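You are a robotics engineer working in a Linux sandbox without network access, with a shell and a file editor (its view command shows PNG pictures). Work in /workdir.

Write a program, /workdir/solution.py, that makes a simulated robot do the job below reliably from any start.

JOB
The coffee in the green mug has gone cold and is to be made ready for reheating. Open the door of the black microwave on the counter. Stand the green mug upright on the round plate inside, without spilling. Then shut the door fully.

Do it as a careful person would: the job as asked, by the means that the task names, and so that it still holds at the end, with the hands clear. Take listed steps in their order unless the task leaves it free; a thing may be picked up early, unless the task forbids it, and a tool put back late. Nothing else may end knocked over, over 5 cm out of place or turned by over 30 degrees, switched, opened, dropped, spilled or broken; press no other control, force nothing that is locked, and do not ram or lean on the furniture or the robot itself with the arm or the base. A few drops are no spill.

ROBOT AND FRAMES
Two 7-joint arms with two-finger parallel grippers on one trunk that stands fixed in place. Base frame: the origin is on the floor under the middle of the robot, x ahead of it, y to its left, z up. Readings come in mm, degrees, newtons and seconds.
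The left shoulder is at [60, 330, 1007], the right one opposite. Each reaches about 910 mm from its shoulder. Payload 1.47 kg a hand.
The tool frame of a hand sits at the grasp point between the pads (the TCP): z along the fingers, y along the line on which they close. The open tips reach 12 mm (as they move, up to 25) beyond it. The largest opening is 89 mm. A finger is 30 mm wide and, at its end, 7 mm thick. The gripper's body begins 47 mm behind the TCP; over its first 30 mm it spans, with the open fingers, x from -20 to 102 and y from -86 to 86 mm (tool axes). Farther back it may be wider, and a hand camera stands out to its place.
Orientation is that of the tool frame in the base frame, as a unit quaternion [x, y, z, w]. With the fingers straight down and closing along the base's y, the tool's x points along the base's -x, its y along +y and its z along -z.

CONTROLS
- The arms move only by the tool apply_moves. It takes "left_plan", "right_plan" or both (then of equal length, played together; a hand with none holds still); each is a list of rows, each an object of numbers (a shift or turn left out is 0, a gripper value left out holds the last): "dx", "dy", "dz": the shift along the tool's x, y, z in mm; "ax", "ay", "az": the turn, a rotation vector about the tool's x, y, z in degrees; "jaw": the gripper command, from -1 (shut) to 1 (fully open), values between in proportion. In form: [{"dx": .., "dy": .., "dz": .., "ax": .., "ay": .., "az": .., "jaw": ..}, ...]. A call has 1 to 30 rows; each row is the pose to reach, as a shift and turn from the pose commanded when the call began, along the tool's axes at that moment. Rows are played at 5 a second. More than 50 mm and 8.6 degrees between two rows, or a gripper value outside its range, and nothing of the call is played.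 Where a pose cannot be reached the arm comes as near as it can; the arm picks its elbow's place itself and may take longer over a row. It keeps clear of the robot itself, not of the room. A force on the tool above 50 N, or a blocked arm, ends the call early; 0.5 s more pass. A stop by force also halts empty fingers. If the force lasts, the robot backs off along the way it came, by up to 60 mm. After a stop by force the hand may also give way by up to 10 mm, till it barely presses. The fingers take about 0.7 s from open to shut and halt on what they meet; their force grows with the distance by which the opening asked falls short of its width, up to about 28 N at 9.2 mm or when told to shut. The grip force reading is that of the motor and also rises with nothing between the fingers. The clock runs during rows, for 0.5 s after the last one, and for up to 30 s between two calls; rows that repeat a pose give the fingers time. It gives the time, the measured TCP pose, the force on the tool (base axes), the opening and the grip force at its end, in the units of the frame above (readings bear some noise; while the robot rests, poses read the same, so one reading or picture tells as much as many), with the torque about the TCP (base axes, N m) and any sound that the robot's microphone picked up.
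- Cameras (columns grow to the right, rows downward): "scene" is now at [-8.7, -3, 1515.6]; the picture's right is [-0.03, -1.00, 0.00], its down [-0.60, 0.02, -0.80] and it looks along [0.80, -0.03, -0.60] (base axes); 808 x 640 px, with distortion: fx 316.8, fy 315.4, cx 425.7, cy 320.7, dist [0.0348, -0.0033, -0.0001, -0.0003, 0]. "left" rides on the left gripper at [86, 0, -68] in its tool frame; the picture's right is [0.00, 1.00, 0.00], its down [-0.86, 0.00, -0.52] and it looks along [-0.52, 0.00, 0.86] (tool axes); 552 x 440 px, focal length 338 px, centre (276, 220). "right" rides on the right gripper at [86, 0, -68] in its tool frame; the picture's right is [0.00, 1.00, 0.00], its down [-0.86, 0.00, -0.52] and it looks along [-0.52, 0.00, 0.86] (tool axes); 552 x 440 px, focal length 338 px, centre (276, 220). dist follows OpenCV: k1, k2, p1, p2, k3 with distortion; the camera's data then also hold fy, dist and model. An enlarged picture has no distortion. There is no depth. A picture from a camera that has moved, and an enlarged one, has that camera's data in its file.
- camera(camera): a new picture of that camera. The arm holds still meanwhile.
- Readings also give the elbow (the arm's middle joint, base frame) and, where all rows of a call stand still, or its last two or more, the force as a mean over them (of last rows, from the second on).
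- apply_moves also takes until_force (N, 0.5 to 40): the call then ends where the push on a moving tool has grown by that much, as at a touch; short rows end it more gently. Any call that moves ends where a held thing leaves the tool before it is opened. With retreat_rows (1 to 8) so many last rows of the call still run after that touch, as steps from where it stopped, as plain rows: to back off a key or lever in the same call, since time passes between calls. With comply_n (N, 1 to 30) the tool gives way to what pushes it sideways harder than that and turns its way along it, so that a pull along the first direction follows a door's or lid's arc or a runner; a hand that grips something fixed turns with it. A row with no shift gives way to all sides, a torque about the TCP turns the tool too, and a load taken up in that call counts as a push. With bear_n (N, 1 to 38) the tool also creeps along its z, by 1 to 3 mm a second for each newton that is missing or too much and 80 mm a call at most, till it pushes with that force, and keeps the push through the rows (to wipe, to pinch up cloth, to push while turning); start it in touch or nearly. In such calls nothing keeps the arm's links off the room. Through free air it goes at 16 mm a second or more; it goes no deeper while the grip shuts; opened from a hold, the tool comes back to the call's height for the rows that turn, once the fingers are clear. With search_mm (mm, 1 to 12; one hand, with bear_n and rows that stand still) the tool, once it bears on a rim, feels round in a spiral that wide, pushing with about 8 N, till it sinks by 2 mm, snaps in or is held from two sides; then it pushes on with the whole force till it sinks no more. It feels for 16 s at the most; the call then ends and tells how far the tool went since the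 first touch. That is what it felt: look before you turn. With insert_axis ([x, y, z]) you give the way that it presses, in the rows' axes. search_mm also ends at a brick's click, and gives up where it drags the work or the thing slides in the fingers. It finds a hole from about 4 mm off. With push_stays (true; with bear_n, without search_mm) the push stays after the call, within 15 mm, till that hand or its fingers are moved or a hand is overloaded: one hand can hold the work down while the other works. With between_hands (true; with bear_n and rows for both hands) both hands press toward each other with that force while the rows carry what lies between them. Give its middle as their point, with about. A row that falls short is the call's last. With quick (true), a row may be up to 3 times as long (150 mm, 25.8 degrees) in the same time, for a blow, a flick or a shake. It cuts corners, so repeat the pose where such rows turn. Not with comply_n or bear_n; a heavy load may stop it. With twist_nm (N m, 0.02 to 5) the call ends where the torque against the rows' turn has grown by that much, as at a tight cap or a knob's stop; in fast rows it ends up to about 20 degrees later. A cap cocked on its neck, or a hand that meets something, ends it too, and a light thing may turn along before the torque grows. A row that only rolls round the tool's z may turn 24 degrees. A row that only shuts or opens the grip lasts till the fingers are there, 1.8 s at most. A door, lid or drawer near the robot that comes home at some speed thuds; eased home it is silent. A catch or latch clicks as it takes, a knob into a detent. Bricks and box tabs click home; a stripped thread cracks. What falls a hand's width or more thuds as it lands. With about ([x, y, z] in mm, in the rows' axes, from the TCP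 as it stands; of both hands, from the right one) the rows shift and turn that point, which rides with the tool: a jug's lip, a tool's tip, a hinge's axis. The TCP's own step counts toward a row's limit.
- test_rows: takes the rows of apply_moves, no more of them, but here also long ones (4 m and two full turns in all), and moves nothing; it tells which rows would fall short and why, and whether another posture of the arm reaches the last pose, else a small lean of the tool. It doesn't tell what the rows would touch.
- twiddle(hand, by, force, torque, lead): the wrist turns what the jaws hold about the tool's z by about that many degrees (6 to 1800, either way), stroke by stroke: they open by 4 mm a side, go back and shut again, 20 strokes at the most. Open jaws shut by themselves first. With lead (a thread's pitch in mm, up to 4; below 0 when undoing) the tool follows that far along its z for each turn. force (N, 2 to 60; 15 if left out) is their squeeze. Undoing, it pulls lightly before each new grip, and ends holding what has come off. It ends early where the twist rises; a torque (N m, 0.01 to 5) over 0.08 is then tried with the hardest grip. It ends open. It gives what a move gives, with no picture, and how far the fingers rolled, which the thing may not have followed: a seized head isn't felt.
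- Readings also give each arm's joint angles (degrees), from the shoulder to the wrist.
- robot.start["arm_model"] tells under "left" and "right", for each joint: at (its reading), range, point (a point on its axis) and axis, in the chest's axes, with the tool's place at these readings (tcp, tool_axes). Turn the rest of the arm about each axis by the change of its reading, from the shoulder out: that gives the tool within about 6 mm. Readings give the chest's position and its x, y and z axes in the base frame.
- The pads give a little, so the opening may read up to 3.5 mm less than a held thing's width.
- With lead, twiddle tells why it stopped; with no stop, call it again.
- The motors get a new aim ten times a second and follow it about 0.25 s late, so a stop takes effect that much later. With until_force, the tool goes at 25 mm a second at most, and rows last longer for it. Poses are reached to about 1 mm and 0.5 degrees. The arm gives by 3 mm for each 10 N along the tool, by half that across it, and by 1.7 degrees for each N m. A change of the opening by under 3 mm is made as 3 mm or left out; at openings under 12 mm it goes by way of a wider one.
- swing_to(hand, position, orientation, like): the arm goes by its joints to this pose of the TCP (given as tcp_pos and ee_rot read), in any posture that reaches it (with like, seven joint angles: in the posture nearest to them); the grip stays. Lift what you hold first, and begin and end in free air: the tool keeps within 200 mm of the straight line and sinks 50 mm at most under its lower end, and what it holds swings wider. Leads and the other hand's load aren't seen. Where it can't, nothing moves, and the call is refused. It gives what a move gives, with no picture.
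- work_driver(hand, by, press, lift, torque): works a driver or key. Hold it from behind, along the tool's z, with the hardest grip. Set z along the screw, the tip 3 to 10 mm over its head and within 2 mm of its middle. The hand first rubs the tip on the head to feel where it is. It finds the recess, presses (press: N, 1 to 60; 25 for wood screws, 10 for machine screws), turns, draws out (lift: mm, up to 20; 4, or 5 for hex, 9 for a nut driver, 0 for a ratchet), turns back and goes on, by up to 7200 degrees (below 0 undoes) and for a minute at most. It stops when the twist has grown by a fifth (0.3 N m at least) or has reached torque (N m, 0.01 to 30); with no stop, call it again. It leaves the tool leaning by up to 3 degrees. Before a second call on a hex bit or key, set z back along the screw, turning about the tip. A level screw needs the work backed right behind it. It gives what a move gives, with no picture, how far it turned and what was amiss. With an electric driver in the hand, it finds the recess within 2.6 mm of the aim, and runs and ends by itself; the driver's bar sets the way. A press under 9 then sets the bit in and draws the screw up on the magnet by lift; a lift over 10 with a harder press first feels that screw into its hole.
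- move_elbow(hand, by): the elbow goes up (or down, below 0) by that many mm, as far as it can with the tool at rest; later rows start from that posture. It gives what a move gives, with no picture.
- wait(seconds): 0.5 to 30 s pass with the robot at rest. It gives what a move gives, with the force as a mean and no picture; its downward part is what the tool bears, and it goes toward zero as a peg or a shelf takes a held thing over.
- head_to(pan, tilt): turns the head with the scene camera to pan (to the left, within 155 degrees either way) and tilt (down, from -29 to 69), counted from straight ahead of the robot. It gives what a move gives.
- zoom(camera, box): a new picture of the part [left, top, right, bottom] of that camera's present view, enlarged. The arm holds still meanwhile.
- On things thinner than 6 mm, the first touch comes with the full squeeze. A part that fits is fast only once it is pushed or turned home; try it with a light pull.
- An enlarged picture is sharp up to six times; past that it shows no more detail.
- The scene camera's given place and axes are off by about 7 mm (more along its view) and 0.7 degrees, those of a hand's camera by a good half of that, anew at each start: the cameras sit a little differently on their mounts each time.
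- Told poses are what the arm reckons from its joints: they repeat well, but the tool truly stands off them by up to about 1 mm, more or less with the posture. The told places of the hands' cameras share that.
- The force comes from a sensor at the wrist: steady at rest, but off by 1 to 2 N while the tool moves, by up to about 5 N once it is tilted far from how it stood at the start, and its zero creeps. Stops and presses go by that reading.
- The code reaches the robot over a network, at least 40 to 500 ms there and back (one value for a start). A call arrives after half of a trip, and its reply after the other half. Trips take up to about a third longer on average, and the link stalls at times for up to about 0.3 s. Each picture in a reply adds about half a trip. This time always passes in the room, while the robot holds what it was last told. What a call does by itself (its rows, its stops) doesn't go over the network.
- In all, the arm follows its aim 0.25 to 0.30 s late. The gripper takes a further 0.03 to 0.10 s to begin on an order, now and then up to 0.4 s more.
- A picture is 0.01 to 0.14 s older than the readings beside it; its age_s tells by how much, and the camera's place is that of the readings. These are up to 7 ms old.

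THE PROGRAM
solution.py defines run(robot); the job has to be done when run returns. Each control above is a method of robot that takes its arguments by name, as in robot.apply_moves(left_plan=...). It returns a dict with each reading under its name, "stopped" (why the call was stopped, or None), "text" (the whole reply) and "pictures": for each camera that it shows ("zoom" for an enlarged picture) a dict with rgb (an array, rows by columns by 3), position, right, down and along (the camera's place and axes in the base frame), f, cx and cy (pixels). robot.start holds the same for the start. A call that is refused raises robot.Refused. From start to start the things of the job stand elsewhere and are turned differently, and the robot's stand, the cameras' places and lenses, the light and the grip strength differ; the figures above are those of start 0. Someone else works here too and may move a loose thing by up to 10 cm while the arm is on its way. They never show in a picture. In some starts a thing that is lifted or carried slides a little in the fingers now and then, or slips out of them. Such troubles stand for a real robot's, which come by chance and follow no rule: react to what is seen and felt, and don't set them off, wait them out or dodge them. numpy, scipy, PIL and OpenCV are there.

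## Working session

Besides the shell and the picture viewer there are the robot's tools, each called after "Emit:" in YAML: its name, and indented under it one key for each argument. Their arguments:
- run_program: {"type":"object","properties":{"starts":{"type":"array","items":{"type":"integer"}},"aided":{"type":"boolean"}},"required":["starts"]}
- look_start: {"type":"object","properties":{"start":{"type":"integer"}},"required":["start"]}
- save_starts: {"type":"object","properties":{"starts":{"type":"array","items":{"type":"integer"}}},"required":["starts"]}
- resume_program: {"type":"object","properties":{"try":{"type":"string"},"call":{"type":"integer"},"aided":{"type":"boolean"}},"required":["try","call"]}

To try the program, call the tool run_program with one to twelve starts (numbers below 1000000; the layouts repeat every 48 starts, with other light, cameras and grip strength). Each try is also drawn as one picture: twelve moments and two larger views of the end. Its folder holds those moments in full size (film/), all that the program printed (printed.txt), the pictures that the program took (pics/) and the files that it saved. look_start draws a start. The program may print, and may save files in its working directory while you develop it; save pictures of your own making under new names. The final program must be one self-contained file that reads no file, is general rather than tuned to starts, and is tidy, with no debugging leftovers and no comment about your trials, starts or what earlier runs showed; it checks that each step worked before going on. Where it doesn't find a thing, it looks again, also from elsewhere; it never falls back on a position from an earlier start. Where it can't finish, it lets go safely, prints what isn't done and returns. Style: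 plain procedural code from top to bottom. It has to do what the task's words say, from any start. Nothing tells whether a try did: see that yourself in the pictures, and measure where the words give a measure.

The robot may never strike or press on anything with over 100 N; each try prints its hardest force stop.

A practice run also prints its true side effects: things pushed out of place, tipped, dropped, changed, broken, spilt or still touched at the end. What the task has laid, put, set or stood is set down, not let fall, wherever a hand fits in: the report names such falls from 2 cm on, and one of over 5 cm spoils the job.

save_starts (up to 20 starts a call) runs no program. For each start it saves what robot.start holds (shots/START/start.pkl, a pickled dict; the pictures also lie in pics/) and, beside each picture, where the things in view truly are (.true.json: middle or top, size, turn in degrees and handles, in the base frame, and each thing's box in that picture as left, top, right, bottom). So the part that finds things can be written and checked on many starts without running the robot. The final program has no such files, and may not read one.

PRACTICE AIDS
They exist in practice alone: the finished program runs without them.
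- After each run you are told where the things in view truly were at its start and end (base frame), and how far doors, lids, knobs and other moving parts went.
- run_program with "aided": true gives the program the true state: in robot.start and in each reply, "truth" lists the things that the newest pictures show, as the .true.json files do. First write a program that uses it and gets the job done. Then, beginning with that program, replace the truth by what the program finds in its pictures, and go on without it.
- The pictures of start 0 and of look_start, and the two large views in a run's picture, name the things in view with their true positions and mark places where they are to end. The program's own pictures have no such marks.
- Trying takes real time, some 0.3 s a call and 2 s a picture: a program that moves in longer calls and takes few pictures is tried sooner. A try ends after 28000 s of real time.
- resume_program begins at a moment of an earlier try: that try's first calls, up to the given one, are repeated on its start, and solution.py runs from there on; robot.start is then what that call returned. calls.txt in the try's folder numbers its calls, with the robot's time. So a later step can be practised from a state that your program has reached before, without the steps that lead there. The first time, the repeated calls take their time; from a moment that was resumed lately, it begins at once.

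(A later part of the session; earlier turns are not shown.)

View /workdir/dev/m1.png

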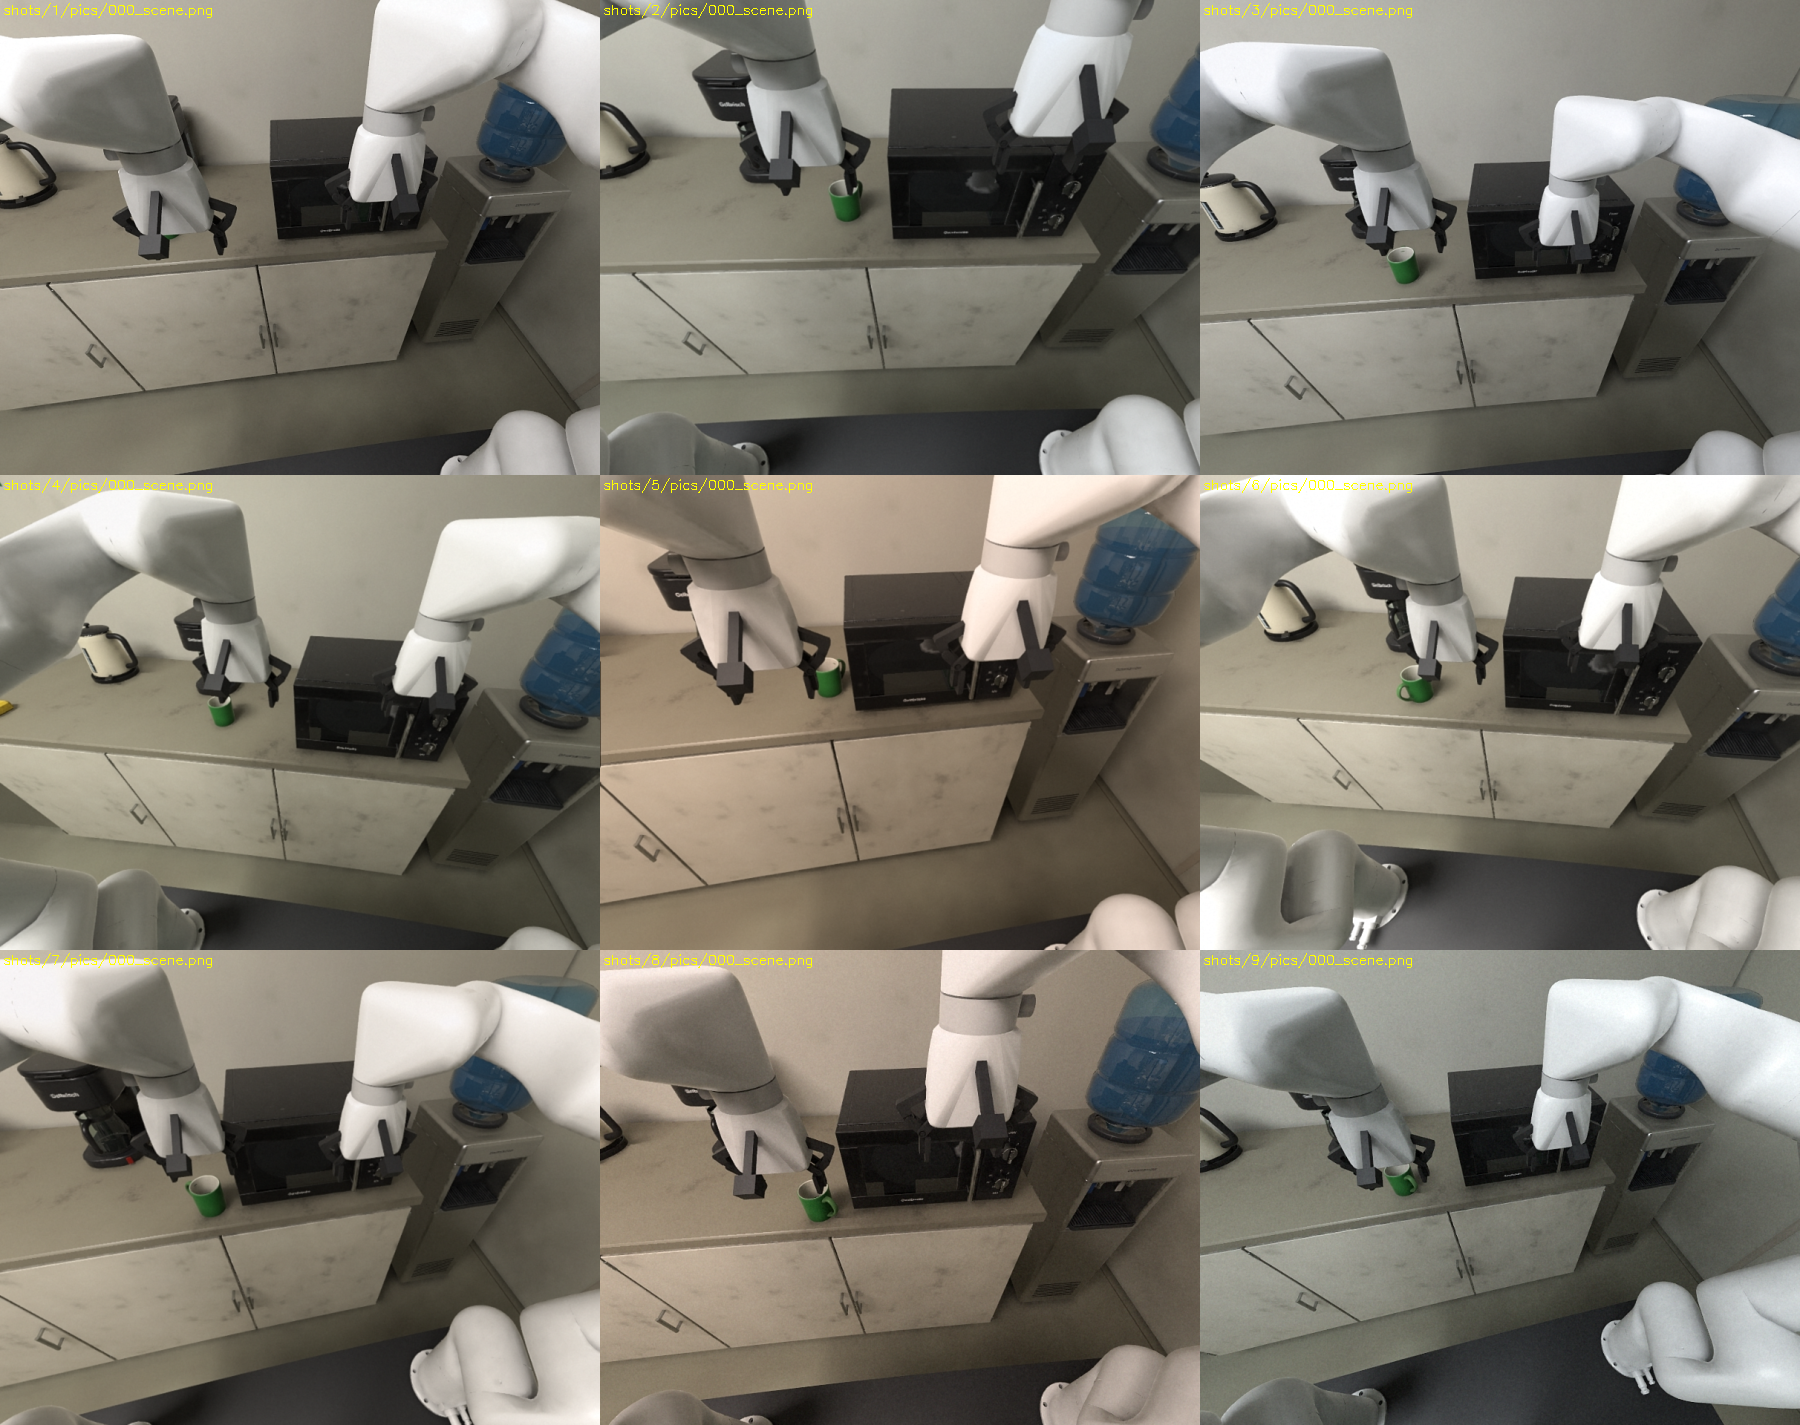

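```bash
cd /workdir; cat > dev/base.py <<'E'
import numpy as np, cv2, pickle, json
from scipy.spatial.transform import Rotation as Rot, Slerp

def frame(az, pitch, flip=False):
    a, p = np.radians(az), np.radians(pitch)
    z = np.array([np.cos(a)*np.cos(p), np.sin(a)*np.cos(p), -np.sin(p)])
    x = np.array([np.cos(a)*np.sin(p), np.sin(a)*np.sin(p), np.cos(p)])
    if flip: x = -x
    return np.column_stack([x, np.cross(z, x), z])

class B:
    def __init__(s, robot):
        s.r = robot; s.last = dict(robot.start); s.n = 0
    def upd(s, rep, tag=''):
        s.last.update(rep)
        return rep
    def pose(s, h):
        return np.array(s.last[h+'_tcp_pos'], float), Rot.from_quat(s.last[h+'_ee_rot']).as_matrix()
    def rows(s, h, way, step=40, turn=7, jaw=None):
        p0, R0 = s.pose(h); p, R = p0, R0; out = []
        for q, Q in way:
            q = np.array(q, float)
            rv = Rot.from_matrix(R.T@Q).as_rotvec()
            n = max(1, int(np.ceil(max(np.linalg.norm(q-p)/step, np.degrees(np.linalg.norm(rv))/turn))))
            for i in range(1, n+1):
                pi = p+(q-p)*i/n; Ri = R@Rot.from_rotvec(rv*i/n).as_matrix()
                out.append((pi, Ri))
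            p, R = q, Q
        return out
    def rel(s, h, poses, jaw=None):
        p0, R0 = s.pose(h); rows = []
        for pi, Ri in poses:
            d = R0.T@(pi-p0); a = Rot.from_matrix(R0.T@Ri).as_rotvec(degrees=True)
            row = dict(zip(('dx','dy','dz','ax','ay','az'), map(float, (*d, *a))))
            if jaw is not None: row['jaw'] = jaw
            rows.append(row)
        return rows
    def go(s, h, way, step=40, turn=7, jaw=None, **kw):
        poses = s.rows(h, way, step, turn)
        while poses:
            rep = s.upd(s.r.apply_moves(**{h+'_plan': s.rel(h, poses[:30], jaw)}, **kw)); poses = poses[30:]
            if rep['stopped']: break
        s.say(h, rep, way[-1][0])
        return rep
    def say(s, h, rep, aim=None):
        print(h, 't', rep.get('t'), 'aim', None if aim is None else np.round(aim), 'at', rep[h+'_tcp_pos'], 'F', rep[h+'_ft_force'], 'M', rep[h+'_moment'], 'w', rep[h+'_grip_width'], rep[h+'_grip_force'], 'q', rep[h+'_joint angles'], 'el', rep[h+'_elbow'], 'STOP', rep['stopped'], 'pics', list(rep.get('pictures', {})))
    def jaw(s, h, j, n=1):
        rep = s.upd(s.r.apply_moves(**{h+'_plan': [{'jaw': j}]*n})); s.say(h, rep); return rep
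    def swing(s, h, p, R, like=None):
        kw = {} if like is None else {'like': [float(v) for v in like]}
        rep = s.upd(s.r.swing_to(hand=h, position=[float(v) for v in p], orientation=[float(v) for v in Rot.from_matrix(R).as_quat()], **kw)); s.say(h, rep, p); return rep
    def truth(s):
        t = s.last.get('truth'); t = t['things'] if isinstance(t, dict) else t
        return {x['name']: x for x in t}
E
cat > dev/kin.py <<'E'
import numpy as np, pickle
from scipy.spatial.transform import Rotation as Rot
def rodr(a, t):
    K = np.array([[0,-a[2],a[1]],[a[2],0,-a[0]],[-a[1],a[0],0]])
    return np.eye(3)+np.sin(t)*K+(1-np.cos(t))*K@K
def fk(st, h, q):
    m = st['arm_model'][h]; R = np.array(st['chest axes']).T; t = np.array(st['chest position'], float)
    P=[];A=[]
    for i in range(7):
        a=np.array(m['axis'][i]); a/=np.linalg.norm(a); p=np.array(m['point'][i])
        P.append(R@p+t); A.append(R@a)
        Q=rodr(a,np.radians(q[i]-m['at'][i])); t=t+R@(p-Q@p); R=R@Q
    return R@np.array(m['tcp'])+t, R@np.array(m['tool_axes']).T, np.array(P), np.array(A)
if __name__=='__main__':
    np.set_printoptions(precision=2,suppress=True,linewidth=150)
    for s in (0,1):
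        st=pickle.load(open(f'shots/{s}/start.pkl','rb'))
        for h in ('left','right'):
            p,R,P,A=fk(st,h,np.zeros(7)); print(h,p,'\n',R,'\n',np.hstack([P,A]))
    for s in range(0,48,3):
        st=pickle.load(open(f'shots/{s}/start.pkl','rb'))
        print(s,st['left_tcp_pos'],st['right_tcp_pos'],st['left_ee_rot'],st['right_ee_rot'],st['chest position'],st['pictures']['scene']['position'],st['pictures']['scene']['f'],st['pictures']['left']['f'],st['pictures']['left']['rgb'].shape,st['pictures']['scene']['rgb'].shape, st['left_joint angles'], st['right_joint angles'])
E
python3 dev/kin.py
```

```text
left [ -41.24  330.33 1889.62] 
 [[-1. -0.  0.]
 [ 0. -1.  0.]
 [ 0.  0.  1.]] 
 [[  59.87  330.19 1007.2     0.      0.     -1.  ]
 [  59.87  330.19 1007.2     0.      1.      0.  ]
 [  59.83  330.19 1300.16    0.     -0.     -1.  ]
 [ 112.36  330.21 1300.2     0.      1.     -0.  ]
 [  34.79  330.19 1642.72    0.     -0.     -1.  ]
 [  34.79  330.19 1642.72    0.      1.     -0.  ]
 [ -41.2   330.27 1739.82   -0.     -0.     -1.  ]]
right [ -41.36 -329.73 1889.51] 
 [[-1. -0.  0.]
 [ 0. -1.  0.]
 [ 0.  0.  1.]] 
 [[  59.73 -329.81 1007.2     0.      0.      1.  ]
 [  59.73 -329.81 1007.2     0.      1.      0.  ]
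 [  59.79 -329.78 1300.2     0.      0.      1.  ]
 [ 112.23 -329.82 1300.17    0.      1.      0.  ]
 [  34.64 -329.82 1642.68   -0.      0.      1.  ]
 [  34.64 -329.82 1642.68    0.      1.     -0.  ]
 [ -41.4  -329.75 1739.71    0.      0.      1.  ]]
left [ -40.94  330.25 1889.39] 
 [[-1. -0. -0.]
 [ 0. -1.  0.]
 [-0.  0.  1.]] 
 [[  60.07  330.09 1007.      0.      0.     -1.  ]
 [  60.07  330.09 1007.      0.      1.      0.  ]
 [  60.06  330.07 1300.04    0.     -0.     -1.  ]
 [ 112.52  330.09 1300.03    0.      1.     -0.  ]
 [  35.07  330.12 1642.6    -0.     -0.     -1.  ]
 [  35.07  330.12 1642.6     0.      1.     -0.  ]
 [ -40.89  330.17 1739.59    0.     -0.     -1.  ]]
right [ -40.98 -329.91 1889.34] 
 [[-1. -0.  0.]
 [ 0. -1. -0.]
 [ 0. -0.  1.]] 
 [[  59.93 -329.91 1007.      0.      0.      1.  ]
 [  59.93 -329.91 1007.      0.      1.      0.  ]
 [  59.94 -329.89 1299.96    0.      0.      1.  ]
 [ 112.47 -329.88 1299.99    0.      1.      0.  ]
 [  34.99 -329.89 1642.51    0.     -0.      1.  ]
 [  34.99 -329.89 1642.51    0.      1.      0.  ]
 [ -41.   -329.9  1739.54    0.     -0.      1.  ]]
0 [377.9, 103.6, 1179.0] [311.9, -236.7, 1222.2] [-0.001, 1.0, 0.0, 0.0] [0.0, 1.0, 0.0, 0.0] [-0.2, 0.2, 1007.2] [  -8.7   -3.  1515.6] 316.8 338.0 (440, 552, 3) (640, 808, 3) [48.0, -13.4, -10.2, 95.6, -2.3, 97.6, -142.2] [68.4, -37.1, -24.4, 101.4, -15.6, 112.4, -137.6]
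3 [361.8, 149.5, 1233.5] [370.3, -127.7, 1180.6] [0.0, 1.0, 0.0, 0.0] [0.0, 1.0, 0.0, 0.0] [0.1, 0.1, 1007.2] [  -8.3   -7.1 1516.9] 350.2 338.0 (440, 552, 3) (640, 808, 3) [57.1, -16.8, -19.3, 88.0, -5.8, 107.8, -143.1] [56.9, -17.9, -18.2, 98.6, -5.6, 98.4, -141.3]
6 [361.5, 150.1, 1183.5] [373.4, -118.6, 1214.1] [0.001, 1.0, 0.0, 0.0] [0.002, 1.0, -0.001, -0.001] [-0.1, 0.1, 1007.1] [ -16.9    6.  1500.4] 348.9 338.0 (440, 552, 3) (640, 808, 3) [62.2, -22.3, -22.5, 100.9, -8.4, 99.8, -140.3] [52.7, -12.9, -14.9, 88.7, -3.4, 103.9, -142.5]
9 [367.6, 135.0, 1180.5] [347.5, -179.8, 1184.5] [0.0, 1.0, 0.0, 0.0] [0.0, 1.0, 0.0, 0.0] [0.1, -0.1, 1006.9] [ -17.7  -19.1 1502.1] 320.4 338.0 (440, 552, 3) (640, 808, 3) [52.2, -18.7, -15.0, 99.7, -4.8, 98.4, -142.7] [67.9, -29.1, -26.0, 104.3, -12.6, 102.0, -137.9]
12 [377.2, 105.9, 1190.7] [351.4, -172.7, 1212.4] [-0.001, 1.0, 0.0, 0.0] [0.0, 1.0, 0.0, 0.0] [0.1, -0.0, 1007.0] [ -11.7  -13.4 1511.2] 413.9 338.0 (440, 552, 3) (640, 808, 3) [53.3, -13.1, -14.6, 93.0, -3.3, 99.6, -141.5] [68.3, -25.0, -26.3, 96.6, -11.2, 105.9, -138.9]
15 [369.9, 126.3, 1219.6] [362.3, -148.1, 1177.9] [0.0, 1.0, -0.001, 0.0] [-0.001, 1.0, -0.001, 0.0] [-0.0, 0.1, 1007.0] [ -12.1   -4.7 1508.5] 401.4 338.0 (440, 552, 3) (640, 808, 3) [59.3, -14.6, -20.1, 88.6, -5.0, 105.0, -141.6] [61.3, -22.1, -21.7, 101.8, -8.2, 98.9, -140.4]
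18 [353.2, 169.1, 1214.2] [384.6, -75.5, 1223.4] [0.0, 1.0, 0.0, 0.0] [0.001, 1.0, -0.001, -0.001] [0.1, -0.0, 1007.0] [ -13.8   12.3 1506.7] 415.1 338.0 (440, 552, 3) (640, 808, 3) [80.8, -27.2, -33.3, 95.3, -15.3, 107.3, -134.1] [35.6, -4.7, 2.3, 79.1, 0.2, 105.7, -141.9]
21 [359.9, 153.1, 1256.2] [360.2, -153.8, 1173.2] [0.0, 1.0, 0.001, 0.0] [0.001, 1.0, 0.0, 0.001] [-0.1, -0.1, 1007.1] [ -18.     2.8 1498.5] 425.9 338.0 (440, 552, 3) (640, 808, 3) [67.4, -15.7, -26.9, 81.6, -7.7, 112.4, -141.6] [65.8, -24.4, -24.9, 103.7, -10.2, 98.5, -138.6]
24 [311.1, 77.2, 1239.8] [342.4, -189.9, 1238.0] [0.0, 1.0, 0.0, 0.0] [0.0, 1.0, 0.0, 0.001] [-0.1, -0.1, 1007.0] [ -19.7  -13.1 1497.5] 363.0 338.0 (440, 552, 3) (640, 808, 3) [39.2, -14.0, 4.6, 85.4, 1.2, 108.6, -136.0] [69.4, -25.8, -26.6, 92.0, -12.1, 110.9, -139.3]
27 [351.9, 171.4, 1251.7] [367.8, -134.8, 1182.8] [0.001, 1.0, 0.001, -0.001] [0.001, 1.0, 0.0, 0.0] [0.1, 0.0, 1007.1] [ -15.9   13.2 1503.2] 375.8 338.0 (440, 552, 3) (640, 808, 3) [71.2, -20.4, -28.7, 85.3, -10.5, 112.6, -140.0] [60.4, -19.2, -20.9, 98.9, -6.9, 99.1, -140.5]
30 [374.5, 115.1, 1175.7] [338.6, -196.0, 1243.1] [0.0, 1.0, 0.0, 0.0] [0.0, 1.0, 0.0, 0.001] [0.1, 0.1, 1007.0] [ -20.5  -14.9 1496.8] 355.5 338.0 (440, 552, 3) (640, 808, 3) [57.1, -16.0, -17.9, 98.0, -4.9, 97.4, -140.8] [70.0, -26.5, -26.8, 91.3, -12.6, 112.2, -139.1]
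33 [350.8, 173.7, 1242.3] [343.7, -187.8, 1272.3] [0.0, 1.0, 0.0, 0.0] [0.0, 1.0, 0.0, 0.0] [0.0, 0.2, 1007.0] [ -22.5    3.8 1492.3] 328.6 338.0 (440, 552, 3) (640, 808, 3) [73.6, -22.8, -29.7, 88.5, -11.9, 111.1, -138.4] [75.3, -21.5, -31.0, 81.1, -12.2, 117.0, -139.5]
36 [347.4, 181.2, 1236.8] [365.9, -140.5, 1198.4] [-0.001, 1.0, 0.0, 0.0] [0.001, 1.0, 0.0, 0.0] [-0.1, -0.1, 1007.1] [ -12.2    6.9 1508.6] 381.1 338.0 (440, 552, 3) (640, 808, 3) [73.8, -25.0, -29.4, 91.0, -12.9, 110.7, -137.8] [64.5, -19.5, -24.0, 95.9, -7.9, 101.9, -139.9]
39 [369.7, 130.0, 1199.6] [348.3, -178.7, 1220.3] [0.0, 1.0, 0.0, 0.001] [-0.001, 1.0, 0.0, 0.001] [0.0, 0.0, 1006.9] [ -19.    -0.5 1496.9] 382.3 338.0 (440, 552, 3) (640, 808, 3) [61.7, -17.3, -21.8, 94.3, -6.5, 101.6, -140.6] [73.2, -26.5, -28.9, 95.2, -13.1, 107.9, -137.3]
42 [358.2, 158.4, 1234.9] [341.6, -191.9, 1203.8] [0.0, 1.0, 0.0, 0.0] [-0.001, 1.0, -0.001, 0.001] [-0.0, -0.0, 1007.1] [ -15.7  -24.6 1508. ] 355.9 338.0 (440, 552, 3) (640, 808, 3) [70.8, -20.1, -28.4, 88.6, -10.0, 109.0, -139.4] [68.5, -29.7, -26.0, 101.0, -13.2, 105.8, -138.2]
45 [378.4, 100.6, 1186.4] [333.2, -206.0, 1206.9] [0.0, 1.0, 0.0, 0.0] [0.001, 1.0, 0.0, 0.0] [0.0, 0.2, 1006.9] [ -22.    -5.1 1493.1] 406.8 338.0 (440, 552, 3) (640, 808, 3) [45.0, -12.3, -7.6, 93.4, -1.7, 98.8, -142.7] [69.0, -32.5, -25.9, 101.9, -14.3, 107.4, -137.6]
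```

```bash
cd /workdir; cat > dev/e1.py <<'E'
def run(robot):
    b = B(robot); T = b.truth(); piv = np.array(T['microwave door']['pivot']); print(T.keys())
    b.swing('right', [330, -560, 1250], frame(-10, 60))
    b.swing('left', [330, 560, 1250], frame(10, 60))
    rep = b.upd(robot.head_to(pan=0, tilt=35)); print(rep['text'], list(rep['pictures']))
    rep = robot.camera(camera='scene'); print(rep['text'])
    robot.zoom(camera='scene', box=[400, 190, 640, 390])
    robot.zoom(camera='scene', box=[200, 190, 440, 390])
    b.swing('right', piv+[-200, -190, 20], frame(10, 0))
    robot.camera(camera='right')
    b.go('right', [(piv+[-130, -330, 0], frame(5, 0))])
    b.go('right', [(piv+[-60, -500, 0], frame(50, 0))])
    b.go('right', [(piv+[-150, -330, 200], frame(10, 45))])
    b.go('right', [(piv+[-40, -330, 260], frame(10, 70))])
    b.go('left', [(piv+[-100, 330, 200], frame(0, 30))])
    b.go('left', [(piv+[0, 330, 160], frame(0, 45))])
    b.go('left', [(piv+[-100, 200, 50], frame(-40, 0))])
E
cat dev/base.py dev/e1.py > solution.py
```

```text
(no output)
```

Emit:
run_program:
  starts: [0]
  aided: true

```text
start 0: the program ran to its end; ended at 21 s after 15 calls; force stops 0; side effects: none; picture: runs/004_start0/film.png
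truly, at the start (base frame, mm): microwave door middle [648.0, -194.0, 1041.0], turned to 0.0 degrees (shut 0.0, open 100.0); mug middle [809.0, 298.0, 947.0], turned -2.0 degrees; microwave power dial middle [620.0, -424.0, 1094.0], turned to 180.0 degrees (shut 0.0, open 180.0); microwave timer dial middle [620.0, -424.0, 997.0], turned to 0.0 degrees (shut 0.0, open 300.0)
truly, at the end (base frame, mm): microwave door middle [648.0, -194.0, 1041.0], turned to 0.0 degrees (shut 0.0, open 100.0); mug middle [809.0, 298.0, 947.0], turned -2.0 degrees; microwave power dial middle [620.0, -424.0, 1094.0], turned to 180.0 degrees (shut 0.0, open 180.0); microwave timer dial middle [620.0, -424.0, 997.0], turned to 0.0 degrees (shut 0.0, open 300.0); microwave turntable middle [813.0, -203.0, 948.0], turned to 0.0 degrees (shut 0.0, open 90.0)
truly, parts that move: microwave door turns from 0 (shut) to 100 (open) degrees: 0 at the start, 0 to 0 on the way, 0 at the end; microwave power dial turns from 0 (shut) to 180 (open) degrees: 180 at the start, 180 to 180 on the way, 180 at the end; microwave timer dial turns from 0 (shut) to 300 (open) degrees: 0 at the start, 0 to 0 on the way, 0 at the end; microwave turntable turns from 0 (shut) to 90 (open) degrees: 0 at the start, 0 to 0 on the way, 0 at the end; coffee machine switch turns from -7 (shut) to 7 (open) degrees: -7 at the start, -7 to -7 on the way, -7 at the end; coffee machine lid turns from 0 (shut) to 100 (open) degrees: -0 at the start, -0 to -0 on the way, -0 at the end
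.6, -2.3, 111.4, 18.7, 81.5, -41.0] el [-24.1, 232.9, 1276.1] STOP None pics []
t: 6.8
left_tcp_pos: [329.6, 560.0, 1249.9]
left_ee_rot: [0.962, 0.083, 0.259, -0.022]
left_ft_force: [-1.8, 1.3, -0.3]
left_moment: [-0.17, -0.26, -0.11]
left_grip_width: 88.8
left_grip_force: 0.1
left_joint angles: [-49.8, -35.6, -2.2, 111.4, 18.6, 81.5, -41.1]
left_elbow: [-24.0, 233.9, 1276.1]
right_tcp_pos: [329.7, -560.2, 1250.0]
right_ee_rot: [0.962, -0.082, 0.259, 0.02]
right_ft_force: [0.5, -0.1, 0.2]
right_moment: [0.0, 0.09, -0.01]
right_grip_width: 88.8
right_grip_force: 0.0
right_joint angles: [-42.9, -35.9, -6.1, 111.6, 15.1, 80.5, -38.2]
right_elbow: [-39.1, -246.0, 1275.0]
chest position: [-0.2, 0.2, 1007.2]
chest axes: [[1.0, 0.0, 0.0], [0.0, 1.0, 0.0], [0.0, 0.0, 1.0]]
head pan, tilt: [0.1, 35.0] []
taken
right t 11.4 aim [ 434. -212. 1055.] at [433.8, -211.8, 1055.1] F [1.1, -0.9, -0.1] M [0.0, 0.02, 0.14] w 88.8 0.0 q [-8.2, -56.3, 37.1, 168.0, -171.1, 25.9, -158.0] el [-154.0, -267.1, 1203.9] STOP None pics []
right t 12.6 aim [ 504. -352. 1035.] at [455.8, -254.6, 1047.2] F [1.2, -1.0, -0.3] M [0.01, 0.0, 0.15] w 88.8 0.0 q [2.4, -45.8, 12.0, 169.0, -175.1, 33.3, -175.6] el [-115.1, -326.1, 1248.0] STOP None pics []
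right t 13.3 aim [ 574. -522. 1035.] at [456.0, -255.0, 1045.8] F [1.1, -1.0, -0.4] M [0.01, -0.02, 0.15] w 88.8 0.1 q [2.2, -45.7, 12.2, 169.1, -175.0, 33.6, -175.5] el [-114.1, -326.0, 1248.0] STOP None pics []
right t 14.1 aim [ 484. -352. 1235.] at [457.0, -255.9, 1048.4] F [1.0, -0.7, -0.4] M [0.0, -0.01, 0.11] w 88.8 0.1 q [2.2, -45.8, 11.6, 168.0, -175.8, 31.5, -175.2] el [-114.1, -326.0, 1248.0] STOP None pics []
right t 14.9 aim [ 594. -352. 1295.] at [458.7, -256.5, 1052.0] F [1.2, -1.0, -0.1] M [0.0, 0.03, 0.16] w 88.8 0.1 q [1.9, -45.7, 11.7, 166.6, -175.2, 29.1, -175.5] el [-114.2, -324.9, 1248.0] STOP None pics []
left t 17.3 aim [ 534.  308. 1235.] at [534.7, 308.2, 1233.7] F [-2.9, 2.4, -0.8] M [-0.18, -0.33, -0.29] w 88.8 0.0 q [-37.7, -42.5, 31.8, 132.3, 46.6, 29.4, -30.1] el [-54.0, 206.9, 1253.0] STOP None pics []
left t 18.4 aim [ 634.  308. 1195.] at [634.7, 306.6, 1196.4] F [-2.8, 1.5, 0.3] M [-0.19, -0.27, -0.18] w 88.8 0.0 q [-58.0, -19.3, 52.5, 110.6, 26.4, 37.7, -15.4] el [60.1, 251.2, 1294.2] STOP None pics []
left t 20.8 aim [ 534.  178. 1085.] at [533.7, 179.7, 1084.5] F [-2.9, 0.2, -0.7] M [-0.08, -0.08, 0.27] w 88.8 0.1 q [-16.7, -23.3, 20.7, 151.1, 133.3, 56.1, -139.2] el [-3.1, 292.1, 1296.1] STOP None pics []
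```

```bash
cd /workdir; ls runs/004_start0 runs/004_start0/*/; cat runs/004_start0/calls.txt | cut -c1-200; head -5 runs/004_start0/printed.txt
```

```text
runs/004_start0:
calls.txt
film
film.png
pics
printed.txt
solution.py

runs/004_start0/film/:
00_0s.png
01_0s.png
02_6s.png
03_6s.png
04_7s.png
05_7s.png
06_13s.png
07_13s.png
08_18s.png
09_18s.png
10_21s.png
11_21s.png

runs/004_start0/pics/:
000_left.json
000_left.png
000_right.json
000_right.png
000_scene.json
000_scene.png
005_scene.json
005_scene.png
006_zoom.json
006_zoom.png
007_zoom.json
007_zoom.png
009_right.json
009_right.png
1 3.0 s swing_to
2 5.7 s swing_to
3 6.8 s head_to
4 6.8 s camera
5 6.9 s zoom
6 7.0 s zoom
7 11.4 s swing_to
8 11.5 s camera
9 12.6 s apply_moves
10 13.3 s apply_moves
11 14.1 s apply_moves
12 14.9 s apply_moves
13 17.3 s apply_moves
14 18.4 s apply_moves
15 20.8 s apply_moves
dict_keys(['microwave door', 'mug', 'microwave power dial', 'microwave timer dial'])
right t 3.0 aim [ 330 -560 1250] at [329.8, -560.4, 1250.0] F [0.5, -0.1, 0.3] M [0.02, 0.1, -0.02] w 88.8 0.1 q [-42.9, -35.8, -6.1, 111.6, 15.2, 80.5, -38.1] el [-38.0, -246.0, 1275.1] STOP None pics []
left t 5.7 aim [ 330  560 1250] at [329.3, 560.3, 1249.9] F [-1.8, 1.5, -0.3] M [-0.19, -0.25, -0.13] w 88.8 0.1 q [-49.9, -35.6, -2.3, 111.4, 18.7, 81.5, -41.0] el [-24.1, 232.9, 1276.1] STOP None pics []
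t: 6.8
left_tcp_pos: [329.6, 560.0, 1249.9]
```

View /workdir/runs/004_start0/film.png

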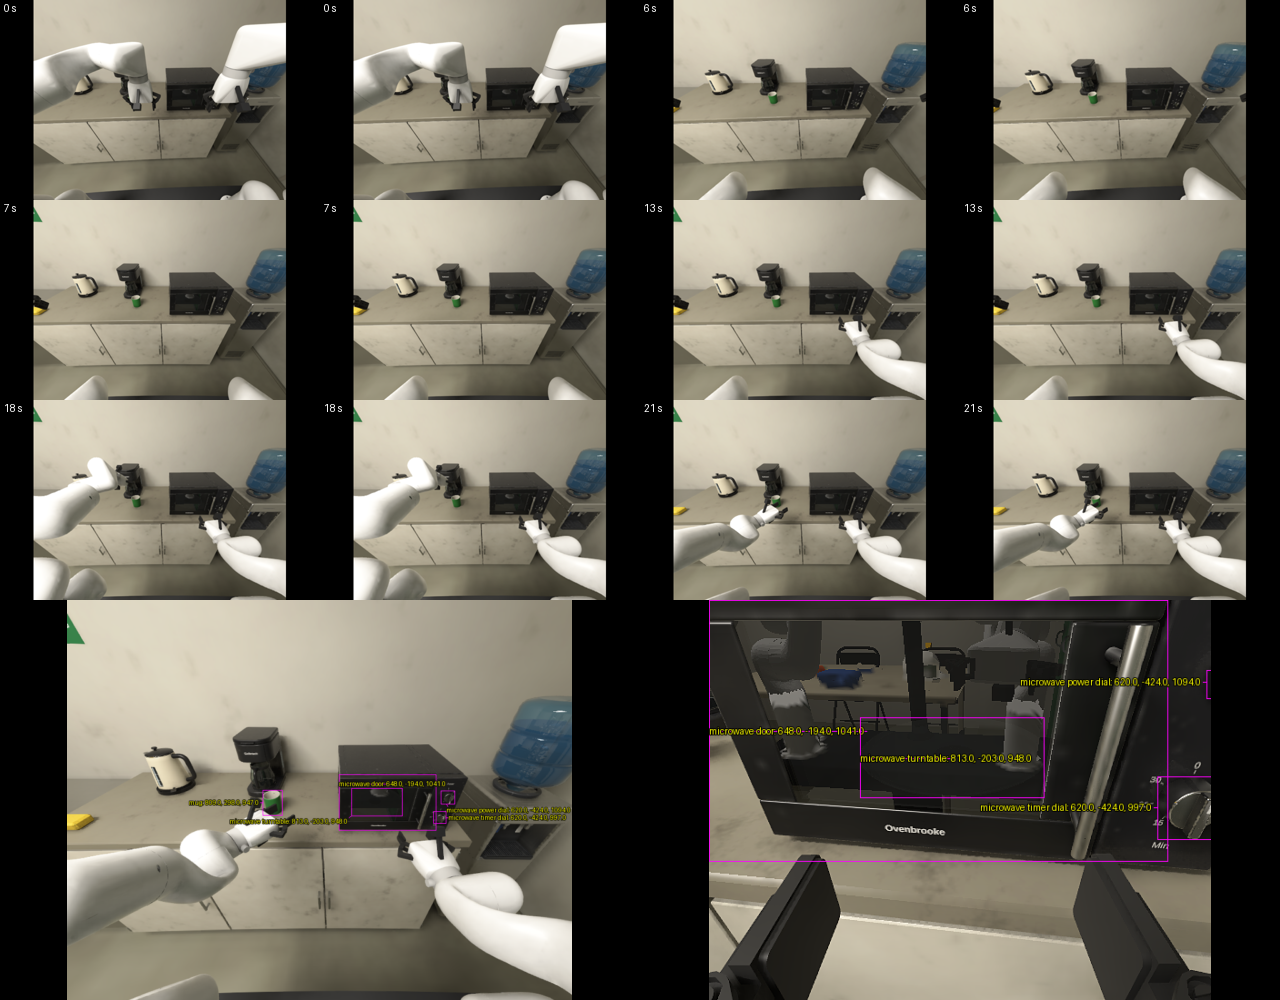

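View /workdir/runs/004_start0/pics/006_zoom.png

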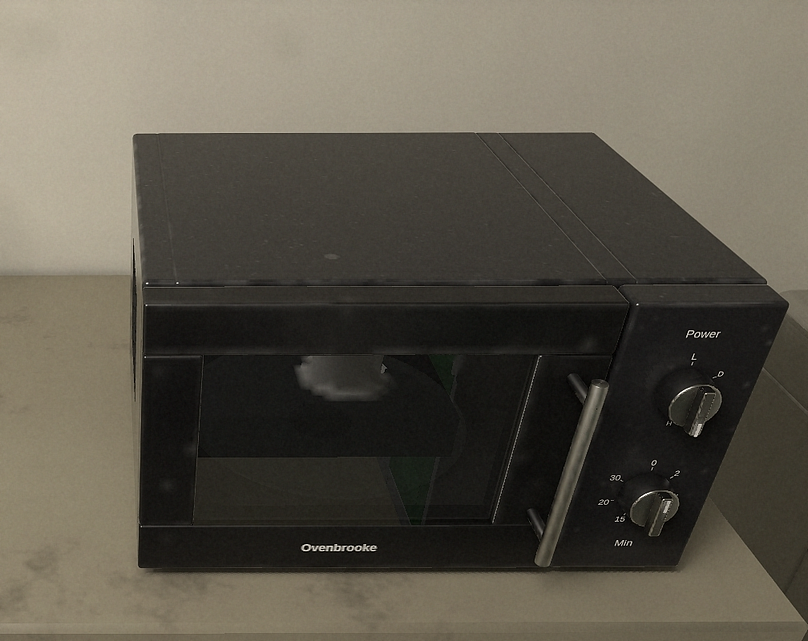

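View /workdir/runs/004_start0/pics/007_zoom.png

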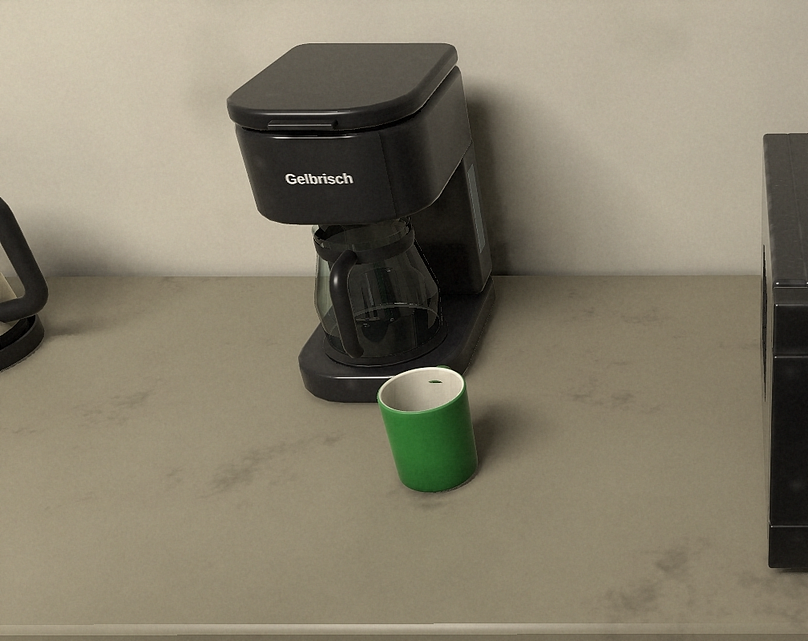

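View /workdir/runs/004_start0/pics/009_right.png

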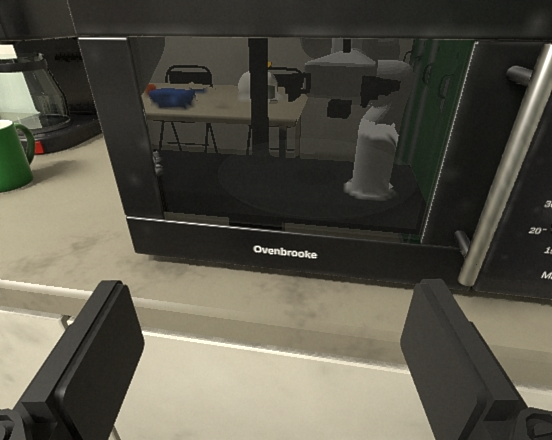

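```bash
cd /workdir; for f in runs/004_start0/pics/00[5-9]*.json; do echo $f; cat $f; echo; done
```

```text
runs/004_start0/pics/005_scene.json
{"position": [-7.3, 0.1, 1519.1], "right": [0.0015, -1.0, 0.0], "down": [-0.5739, -0.0008, -0.8189], "along": [0.8189, 0.0012, -0.5739], "f": 316.8, "cx": 425.7, "cy": 320.7, "fy": 315.4, "dist": [0.0348, -0.0033, -0.0001, -0.0003, 0], "model": "radial", "age_s": 0.02}
runs/004_start0/pics/006_zoom.json
{"position": [-7.3, 0.1, 1519.1], "right": [0.0015, -1.0, 0.0], "down": [-0.5739, -0.0008, -0.8189], "along": [0.8189, 0.0012, -0.5739], "f": 1016.0, "cx": 106.4, "cy": 418.3, "age_s": 0.043}
runs/004_start0/pics/007_zoom.json
{"position": [-7.3, 0.1, 1519.1], "right": [0.0015, -1.0, 0.0], "down": [-0.5739, -0.0008, -0.8189], "along": [0.8189, 0.0012, -0.5739], "f": 1016.0, "cx": 736.7, "cy": 418.3, "age_s": 0.033}
runs/004_start0/pics/009_right.json
{"position": [366.8, -222.6, 1141.7], "right": [0.1741, -0.9848, 0.0049], "down": [-0.5081, -0.0941, -0.8561], "along": [0.8435, 0.1466, -0.5168], "f": 338.0, "cx": 276.0, "cy": 220.0, "age_s": 0.035}
```

```bash
cd /workdir; cat > dev/cam.py <<'E'
import numpy as np, cv2, json
def load(path):
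    path=path.replace('.png','').replace('.json','')
    c=json.load(open(path+'.json')); c={k:(np.array(v) if isinstance(v,list) else v) for k,v in c.items()}
    c['rgb']=cv2.imread(path+'.png')[:,:,::-1].copy(); return c
def ray(c,u,v):
    x=(u-c['cx'])/c['f']; y=(v-c['cy'])/c.get('fy',c['f'])
    if 'dist' in c: x,y=cv2.undistortPoints(np.array([[[x,y]]],float),np.eye(3),c['dist'])[0,0]
    return c['along']+x*c['right']+y*c['down']
def hit(c,u,v,ax,val):
    d=ray(c,u,v); return c['position']+d*(val-c['position'][ax])/d[ax]
def proj(c,P):
    d=np.atleast_2d(P)-c['position']; z=d@c['along']; x=d@c['right']/z; y=d@c['down']/z
    if 'dist' in c:
        k1,k2,p1,p2,k3=c['dist']; r=x*x+y*y; g=1+k1*r+k2*r*r+k3*r**3
        x,y=x*g+2*p1*x*y+p2*(r+2*x*x),y*g+p1*(r+2*y*y)+2*p2*x*y
    return np.column_stack([c['cx']+c['f']*x,c['cy']+c.get('fy',c['f'])*y])
E
python3 - <<'E'
import sys; sys.path.insert(0,'dev'); from cam import *
np.set_printoptions(precision=1,suppress=True)
c=load('runs/004_start0/pics/006_zoom.png')
print(proj(c,np.array([[634,-424,1094],[634,-424,997],[596,-339,1041],[620,-424,1094]])))
for n,(u,v) in dict(TL=(144,304),BL=(138,567),TR=(789,304),BR=(680,567),doorTR=(628,304),winTL=(203,355),winBR=(492,523),topbar=(145,355),botbar=(140,524),dial1=(688,395),dial2=(645,497)).items(): print(n,hit(c,u,v,0,634))
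for n,(u,v) in dict(htop=(599,383),hbot=(543,563),post1=(590,403),post2=(548,540)).items(): print(n,hit(c,u,v,0,596))
z=hit(c,144,304,0,634)[2]
for n,(u,v) in dict(bl=(134,134),br=(594,133),fl=(143,285),fr=(768,283)).items(): print(n,hit(c,u,v,2,z))
for n,(u,v) in dict(wall=(60,276),edge=(300,625),edger=(800,625),rightedge=(765,548)).items(): print(n,hit(c,u,v,2,900))
c=load('runs/004_start0/pics/007_zoom.png')
for n,(u,v) in dict(cm_fl=(305,392),cm_f=(345,403),cm_br=(493,318),mugfoot=(438,491),kettle=(20,365)).items(): print(n,hit(c,u,v,2,900))
for x in (860,880,900): print(hit(c,305,128,0,x),hit(c,320,224,0,x))
c=load('runs/004_start0/pics/009_right.png')
for n,(u,v) in dict(BL=(135,253),topbar=(78,38),botbar=(127,217),winBR=(423,243),winTR=(476,42),post1=(513,73),post2=(459,237)).items(): print(n,hit(c,u,v,0,634))
for n,(u,v) in dict(hbot=(466,283),h1=(495,190),h2=(515,190)).items(): print(n,hit(c,u,v,0,596))
E
```

```text
[[668.3 392.4]
 [630.3 492.1]
 [556.2 478.6]
 [676.7 402.8]]
TL [ 634.   -25.8 1169.4]
BL [634.  -26.1 913.7]
TR [ 634.  -486.1 1169.8]
BR [ 634.  -491.   914.4]
doorTR [ 634.  -371.3 1169.7]
winTL [ 634.   -70.3 1126.8]
winBR [ 634.  -319.1  963.9]
topbar [ 634.   -27.5 1126.8]
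botbar [634.  -26.9 962.4]
dial1 [ 634.  -439.7 1091.7]
dial2 [ 634.  -437.5  991.9]
htop [ 596.  -347.4 1127.1]
hbot [ 596.  -350.4  954.5]
post1 [ 596.  -345.7 1110.1]
post2 [ 596.  -348.3  979.1]
bl [ 986.3  -26.  1169.4]
br [ 989.9 -486.4 1169.4]
fl [ 663.1  -25.9 1169.4]
fr [ 667.  -488.8 1169.4]
wall [1205.    63.4  900. ]
edge [ 580.  -158.3  900. ]
edger [ 580.6 -569.8  900. ]
rightedge [ 674.  -590.4  900. ]
cm_fl [925.9 477.4 900. ]
cm_f [904.4 426.5 900. ]
cm_br [1091.6  302.9  900. ]
mugfoot [753.6 289.  900. ]
kettle [981.4 824.1 900. ]
[ 860.   376.5 1219. ] [ 860.   384.7 1129.1]
[ 880.   385.2 1212. ] [ 880.   393.5 1120.1]
[ 900.   393.9 1205.1] [ 900.   402.4 1111.1]
BL [634.  -19.5 918.5]
topbar [ 634.   -18.8 1126.3]
botbar [634.  -21.1 964.5]
winBR [ 634.  -309.6  968.7]
winTR [ 634.  -307.7 1127.8]
post1 [ 634.  -335.9 1109.9]
post2 [ 634.  -337.2  978.5]
hbot [ 596.  -337.5  959.3]
h1 [ 596.  -333.2 1041.5]
h2 [ 596.  -345.3 1042.6]
```

```bash
cd /workdir; cat > dev/e2.py <<'E'
def Rz(a): return Rot.from_euler('z', a, degrees=True).as_matrix()
def run(robot):
    b = B(robot); T = b.truth(); piv = np.array(T['microwave door']['pivot']); piv[2] = 0
    b.go('left', [([300, 520, 1260], b.pose('left')[1])])
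    R0 = frame(0, 80, True)
    def hp(a, z=1105, back=0): return piv + Rz(-a)@np.array([-38-back, -317, z]), Rz(-a)@R0
    b.go('right', [hp(0, 1240, 20)], jaw=0.0)
    robot.camera(camera='right')
    b.go('right', [hp(0, 1170, 10)], jaw=0.0)
    robot.camera(camera='right')
    b.go('right', [hp(0)], step=15, until_force=8)
    robot.camera(camera='right')
    b.jaw('right', -1)
    robot.camera(camera='right')
    robot.camera(camera='scene')
    for a in (0.5, 1, 1.5, 2, 2.5, 3, 4, 6, 10):
        rep = b.go('right', [hp(a)], step=3); print([l for l in rep['text'].split('\n') if 'sound' in l.lower() or 'click' in l.lower()])
    for a in (30, 50, 70, 85):
        b.go('right', [hp(x) for x in np.arange(a-15, a+1, 5)], step=30)
    robot.camera(camera='right')
    b.jaw('right', 0)
    b.go('right', [hp(85, 1230)], step=30)
    robot.camera(camera='right')
    b.go('right', [([300, -450, 1260], frame(0, 80, True))])
    robot.head_to(pan=-10, tilt=35)
    c = robot.camera(camera='scene')['pictures']['scene']
    d = piv+[100, -200, 1030]-c['position']; u = c['cx']+c['f']*(d@c['right'])/(d@c['along']); v = c['cy']+c['f']*(d@c['down'])/(d@c['along'])
    robot.zoom(camera='scene', box=[int(u-140), int(v-110), int(u+140), int(v+110)])
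    b.swing('right', piv+[-120, -190, 1020], frame(15, 5), like=[20,-30,0,160,0,-50,0])
    robot.camera(camera='right')
    b.go('right', [(piv+[-120, -190, 1010], frame(15, -15))])
    robot.camera(camera='right')
    b.go('right', [(piv+[-50, -190, 1010], frame(15, 5))])
    robot.camera(camera='right')
    robot.camera(camera='scene')
E
cat dev/base.py dev/e2.py > solution.py
```

```text
(no output)
```

Emit:
run_program:
  starts: [0]
  aided: true

```text
start 0: the program ran to its end; ended at 44 s after 38 calls; force stops 1, the hardest at 141 N; side effects: none; picture: runs/005_start0/film.png
truly, at the start (base frame, mm): microwave door middle [648.0, -194.0, 1041.0], turned to 0.0 degrees (shut 0.0, open 100.0); mug middle [809.0, 298.0, 947.0], turned -2.0 degrees; microwave power dial middle [620.0, -424.0, 1094.0], turned to 180.0 degrees (shut 0.0, open 180.0); microwave timer dial middle [620.0, -424.0, 997.0], turned to 0.0 degrees (shut 0.0, open 300.0)
truly, at the end (base frame, mm): microwave door middle [462.0, -18.0, 1041.0], turned to 95.9 degrees (shut 0.0, open 100.0); mug middle [809.0, 298.0, 947.0], turned -2.0 degrees; microwave plate top [813.0, -203.0, 952.0], turned -90.0 degrees; microwave timer dial middle [620.0, -424.0, 997.0], turned to 0.0 degrees (shut 0.0, open 300.0); microwave power dial middle [620.0, -424.0, 1094.0], turned to 180.0 degrees (shut 0.0, open 180.0); microwave turntable middle [813.0, -203.0, 948.0], turned to 0.0 degrees (shut 0.0, open 90.0)
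truly, parts that move: microwave door turns from 0 (shut) to 100 (open) degrees: 0 at the start, 0 to 95.9 on the way, 95.9 at the end; microwave power dial turns from 0 (shut) to 180 (open) degrees: 180 at the start, 180 to 180 on the way, 180 at the end; microwave timer dial turns from 0 (shut) to 300 (open) degrees: 0 at the start, 0 to 0 on the way, 0 at the end; microwave turntable turns from 0 (shut) to 90 (open) degrees: 0 at the start, 0 to 0 on the way, 0 at the end
6.4] el [111.1, -427.9, 1282.9] STOP None pics []
[]
right t 21.3 aim [ 542. -328. 1105.] at [541.4, -327.3, 1105.1] F [0.6, 0.7, 0.0] M [-0.17, 0.03, -0.04] w 12.0 27.7 q [82.2, -24.3, -65.6, 103.8, -27.2, 78.3, -149.4] el [94.1, -436.0, 1282.9] STOP None pics []
[]
right t 22.7 aim [ 443. -278. 1105.] at [442.5, -277.6, 1105.0] F [2.4, 2.0, 0.1] M [0.01, -0.01, -0.02] w 12.0 27.4 q [65.6, -33.6, -38.3, 118.4, -29.3, 84.3, -116.7] el [37.0, -460.2, 1273.9] STOP None pics []
right t 24.1 aim [ 367. -197. 1105.] at [366.9, -197.0, 1105.1] F [4.9, 2.2, -0.4] M [-0.01, -0.03, -0.13] w 12.0 27.9 q [62.3, -32.3, -22.3, 121.6, -21.6, 89.4, -86.5] el [23.9, -442.0, 1280.9] STOP None pics []
right t 25.6 aim [ 323.  -95. 1105.] at [323.3, -95.7, 1105.2] F [4.5, 0.4, -0.4] M [0.06, 0.0, -0.14] w 12.0 28.0 q [63.4, -20.8, -12.4, 113.8, -12.5, 91.9, -57.6] el [44.9, -385.1, 1298.9] STOP None pics []
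right t 26.9 aim [ 315.  -12. 1105.] at [314.8, -12.0, 1105.0] F [5.8, -0.9, -0.1] M [0.01, -0.04, -0.08] w 12.0 27.6 q [63.5, -6.9, -7.6, 100.6, -7.2, 94.0, -39.0] el [74.0, -318.0, 1304.0] STOP None pics []
right t 28.8 aim None at [314.8, -11.0, 1104.9] F [0.4, -0.3, 0.2] M [0.06, 0.07, -0.01] w 44.8 0.0 q [63.5, -6.7, -7.6, 100.5, -7.1, 94.1, -38.9] el [74.0, -317.0, 1303.9] STOP None pics []
right t 30.4 aim [ 315.  -12. 1230.] at [313.5, -12.0, 1231.6] F [0.4, -0.3, -0.1] M [0.06, 0.07, -0.01] w 44.8 0.2 q [61.9, 2.7, -6.5, 67.9, -6.8, 117.0, -42.6] el [95.9, -274.9, 1297.0] STOP None pics []
right t 33.6 aim [ 300 -450 1260] at [300.9, -450.2, 1258.8] F [0.0, 0.7, -0.3] M [-0.1, 0.02, -0.02] w 44.8 0.0 q [74.4, -60.5, -25.2, 95.0, -40.8, 129.1, -150.2] el [19.0, -559.1, 1193.0] STOP None pics []
right t 37.7 aim [ 514. -212. 1020.] at [514.5, -106.3, 1137.2] F [0.7, -0.1, 0.2] M [-0.03, 0.1, 0.0] w 44.8 0.0 q [83.0, -23.1, -46.1, 113.6, -26.2, 57.4, -98.7] el [88.0, -416.0, 1291.1] STOP stopped (right hand): the force on the tool passed its limit at 141 N (the readings are from after the stop); the commanded pose is now the measured one pics []
right t 42.3 aim [ 514. -212. 1010.] at [513.2, -210.3, 1008.9] F [1.4, -1.4, -0.5] M [-0.04, -0.09, 0.24] w 44.8 0.1 q [125.6, -85.1, -107.4, 157.2, -29.2, -91.4, -78.5] el [271.0, -539.0, 1015.9] STOP None pics []
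right t 43.6 aim [ 584. -212. 1010.] at [584.2, -212.2, 1010.6] F [1.3, -0.9, -0.5] M [0.03, -0.01, 0.16] w 44.8 0.1 q [122.4, -75.0, -90.2, 149.6, 9.2, -75.7, -77.8] el [256.0, -540.9, 1082.0] STOP None pics []
```

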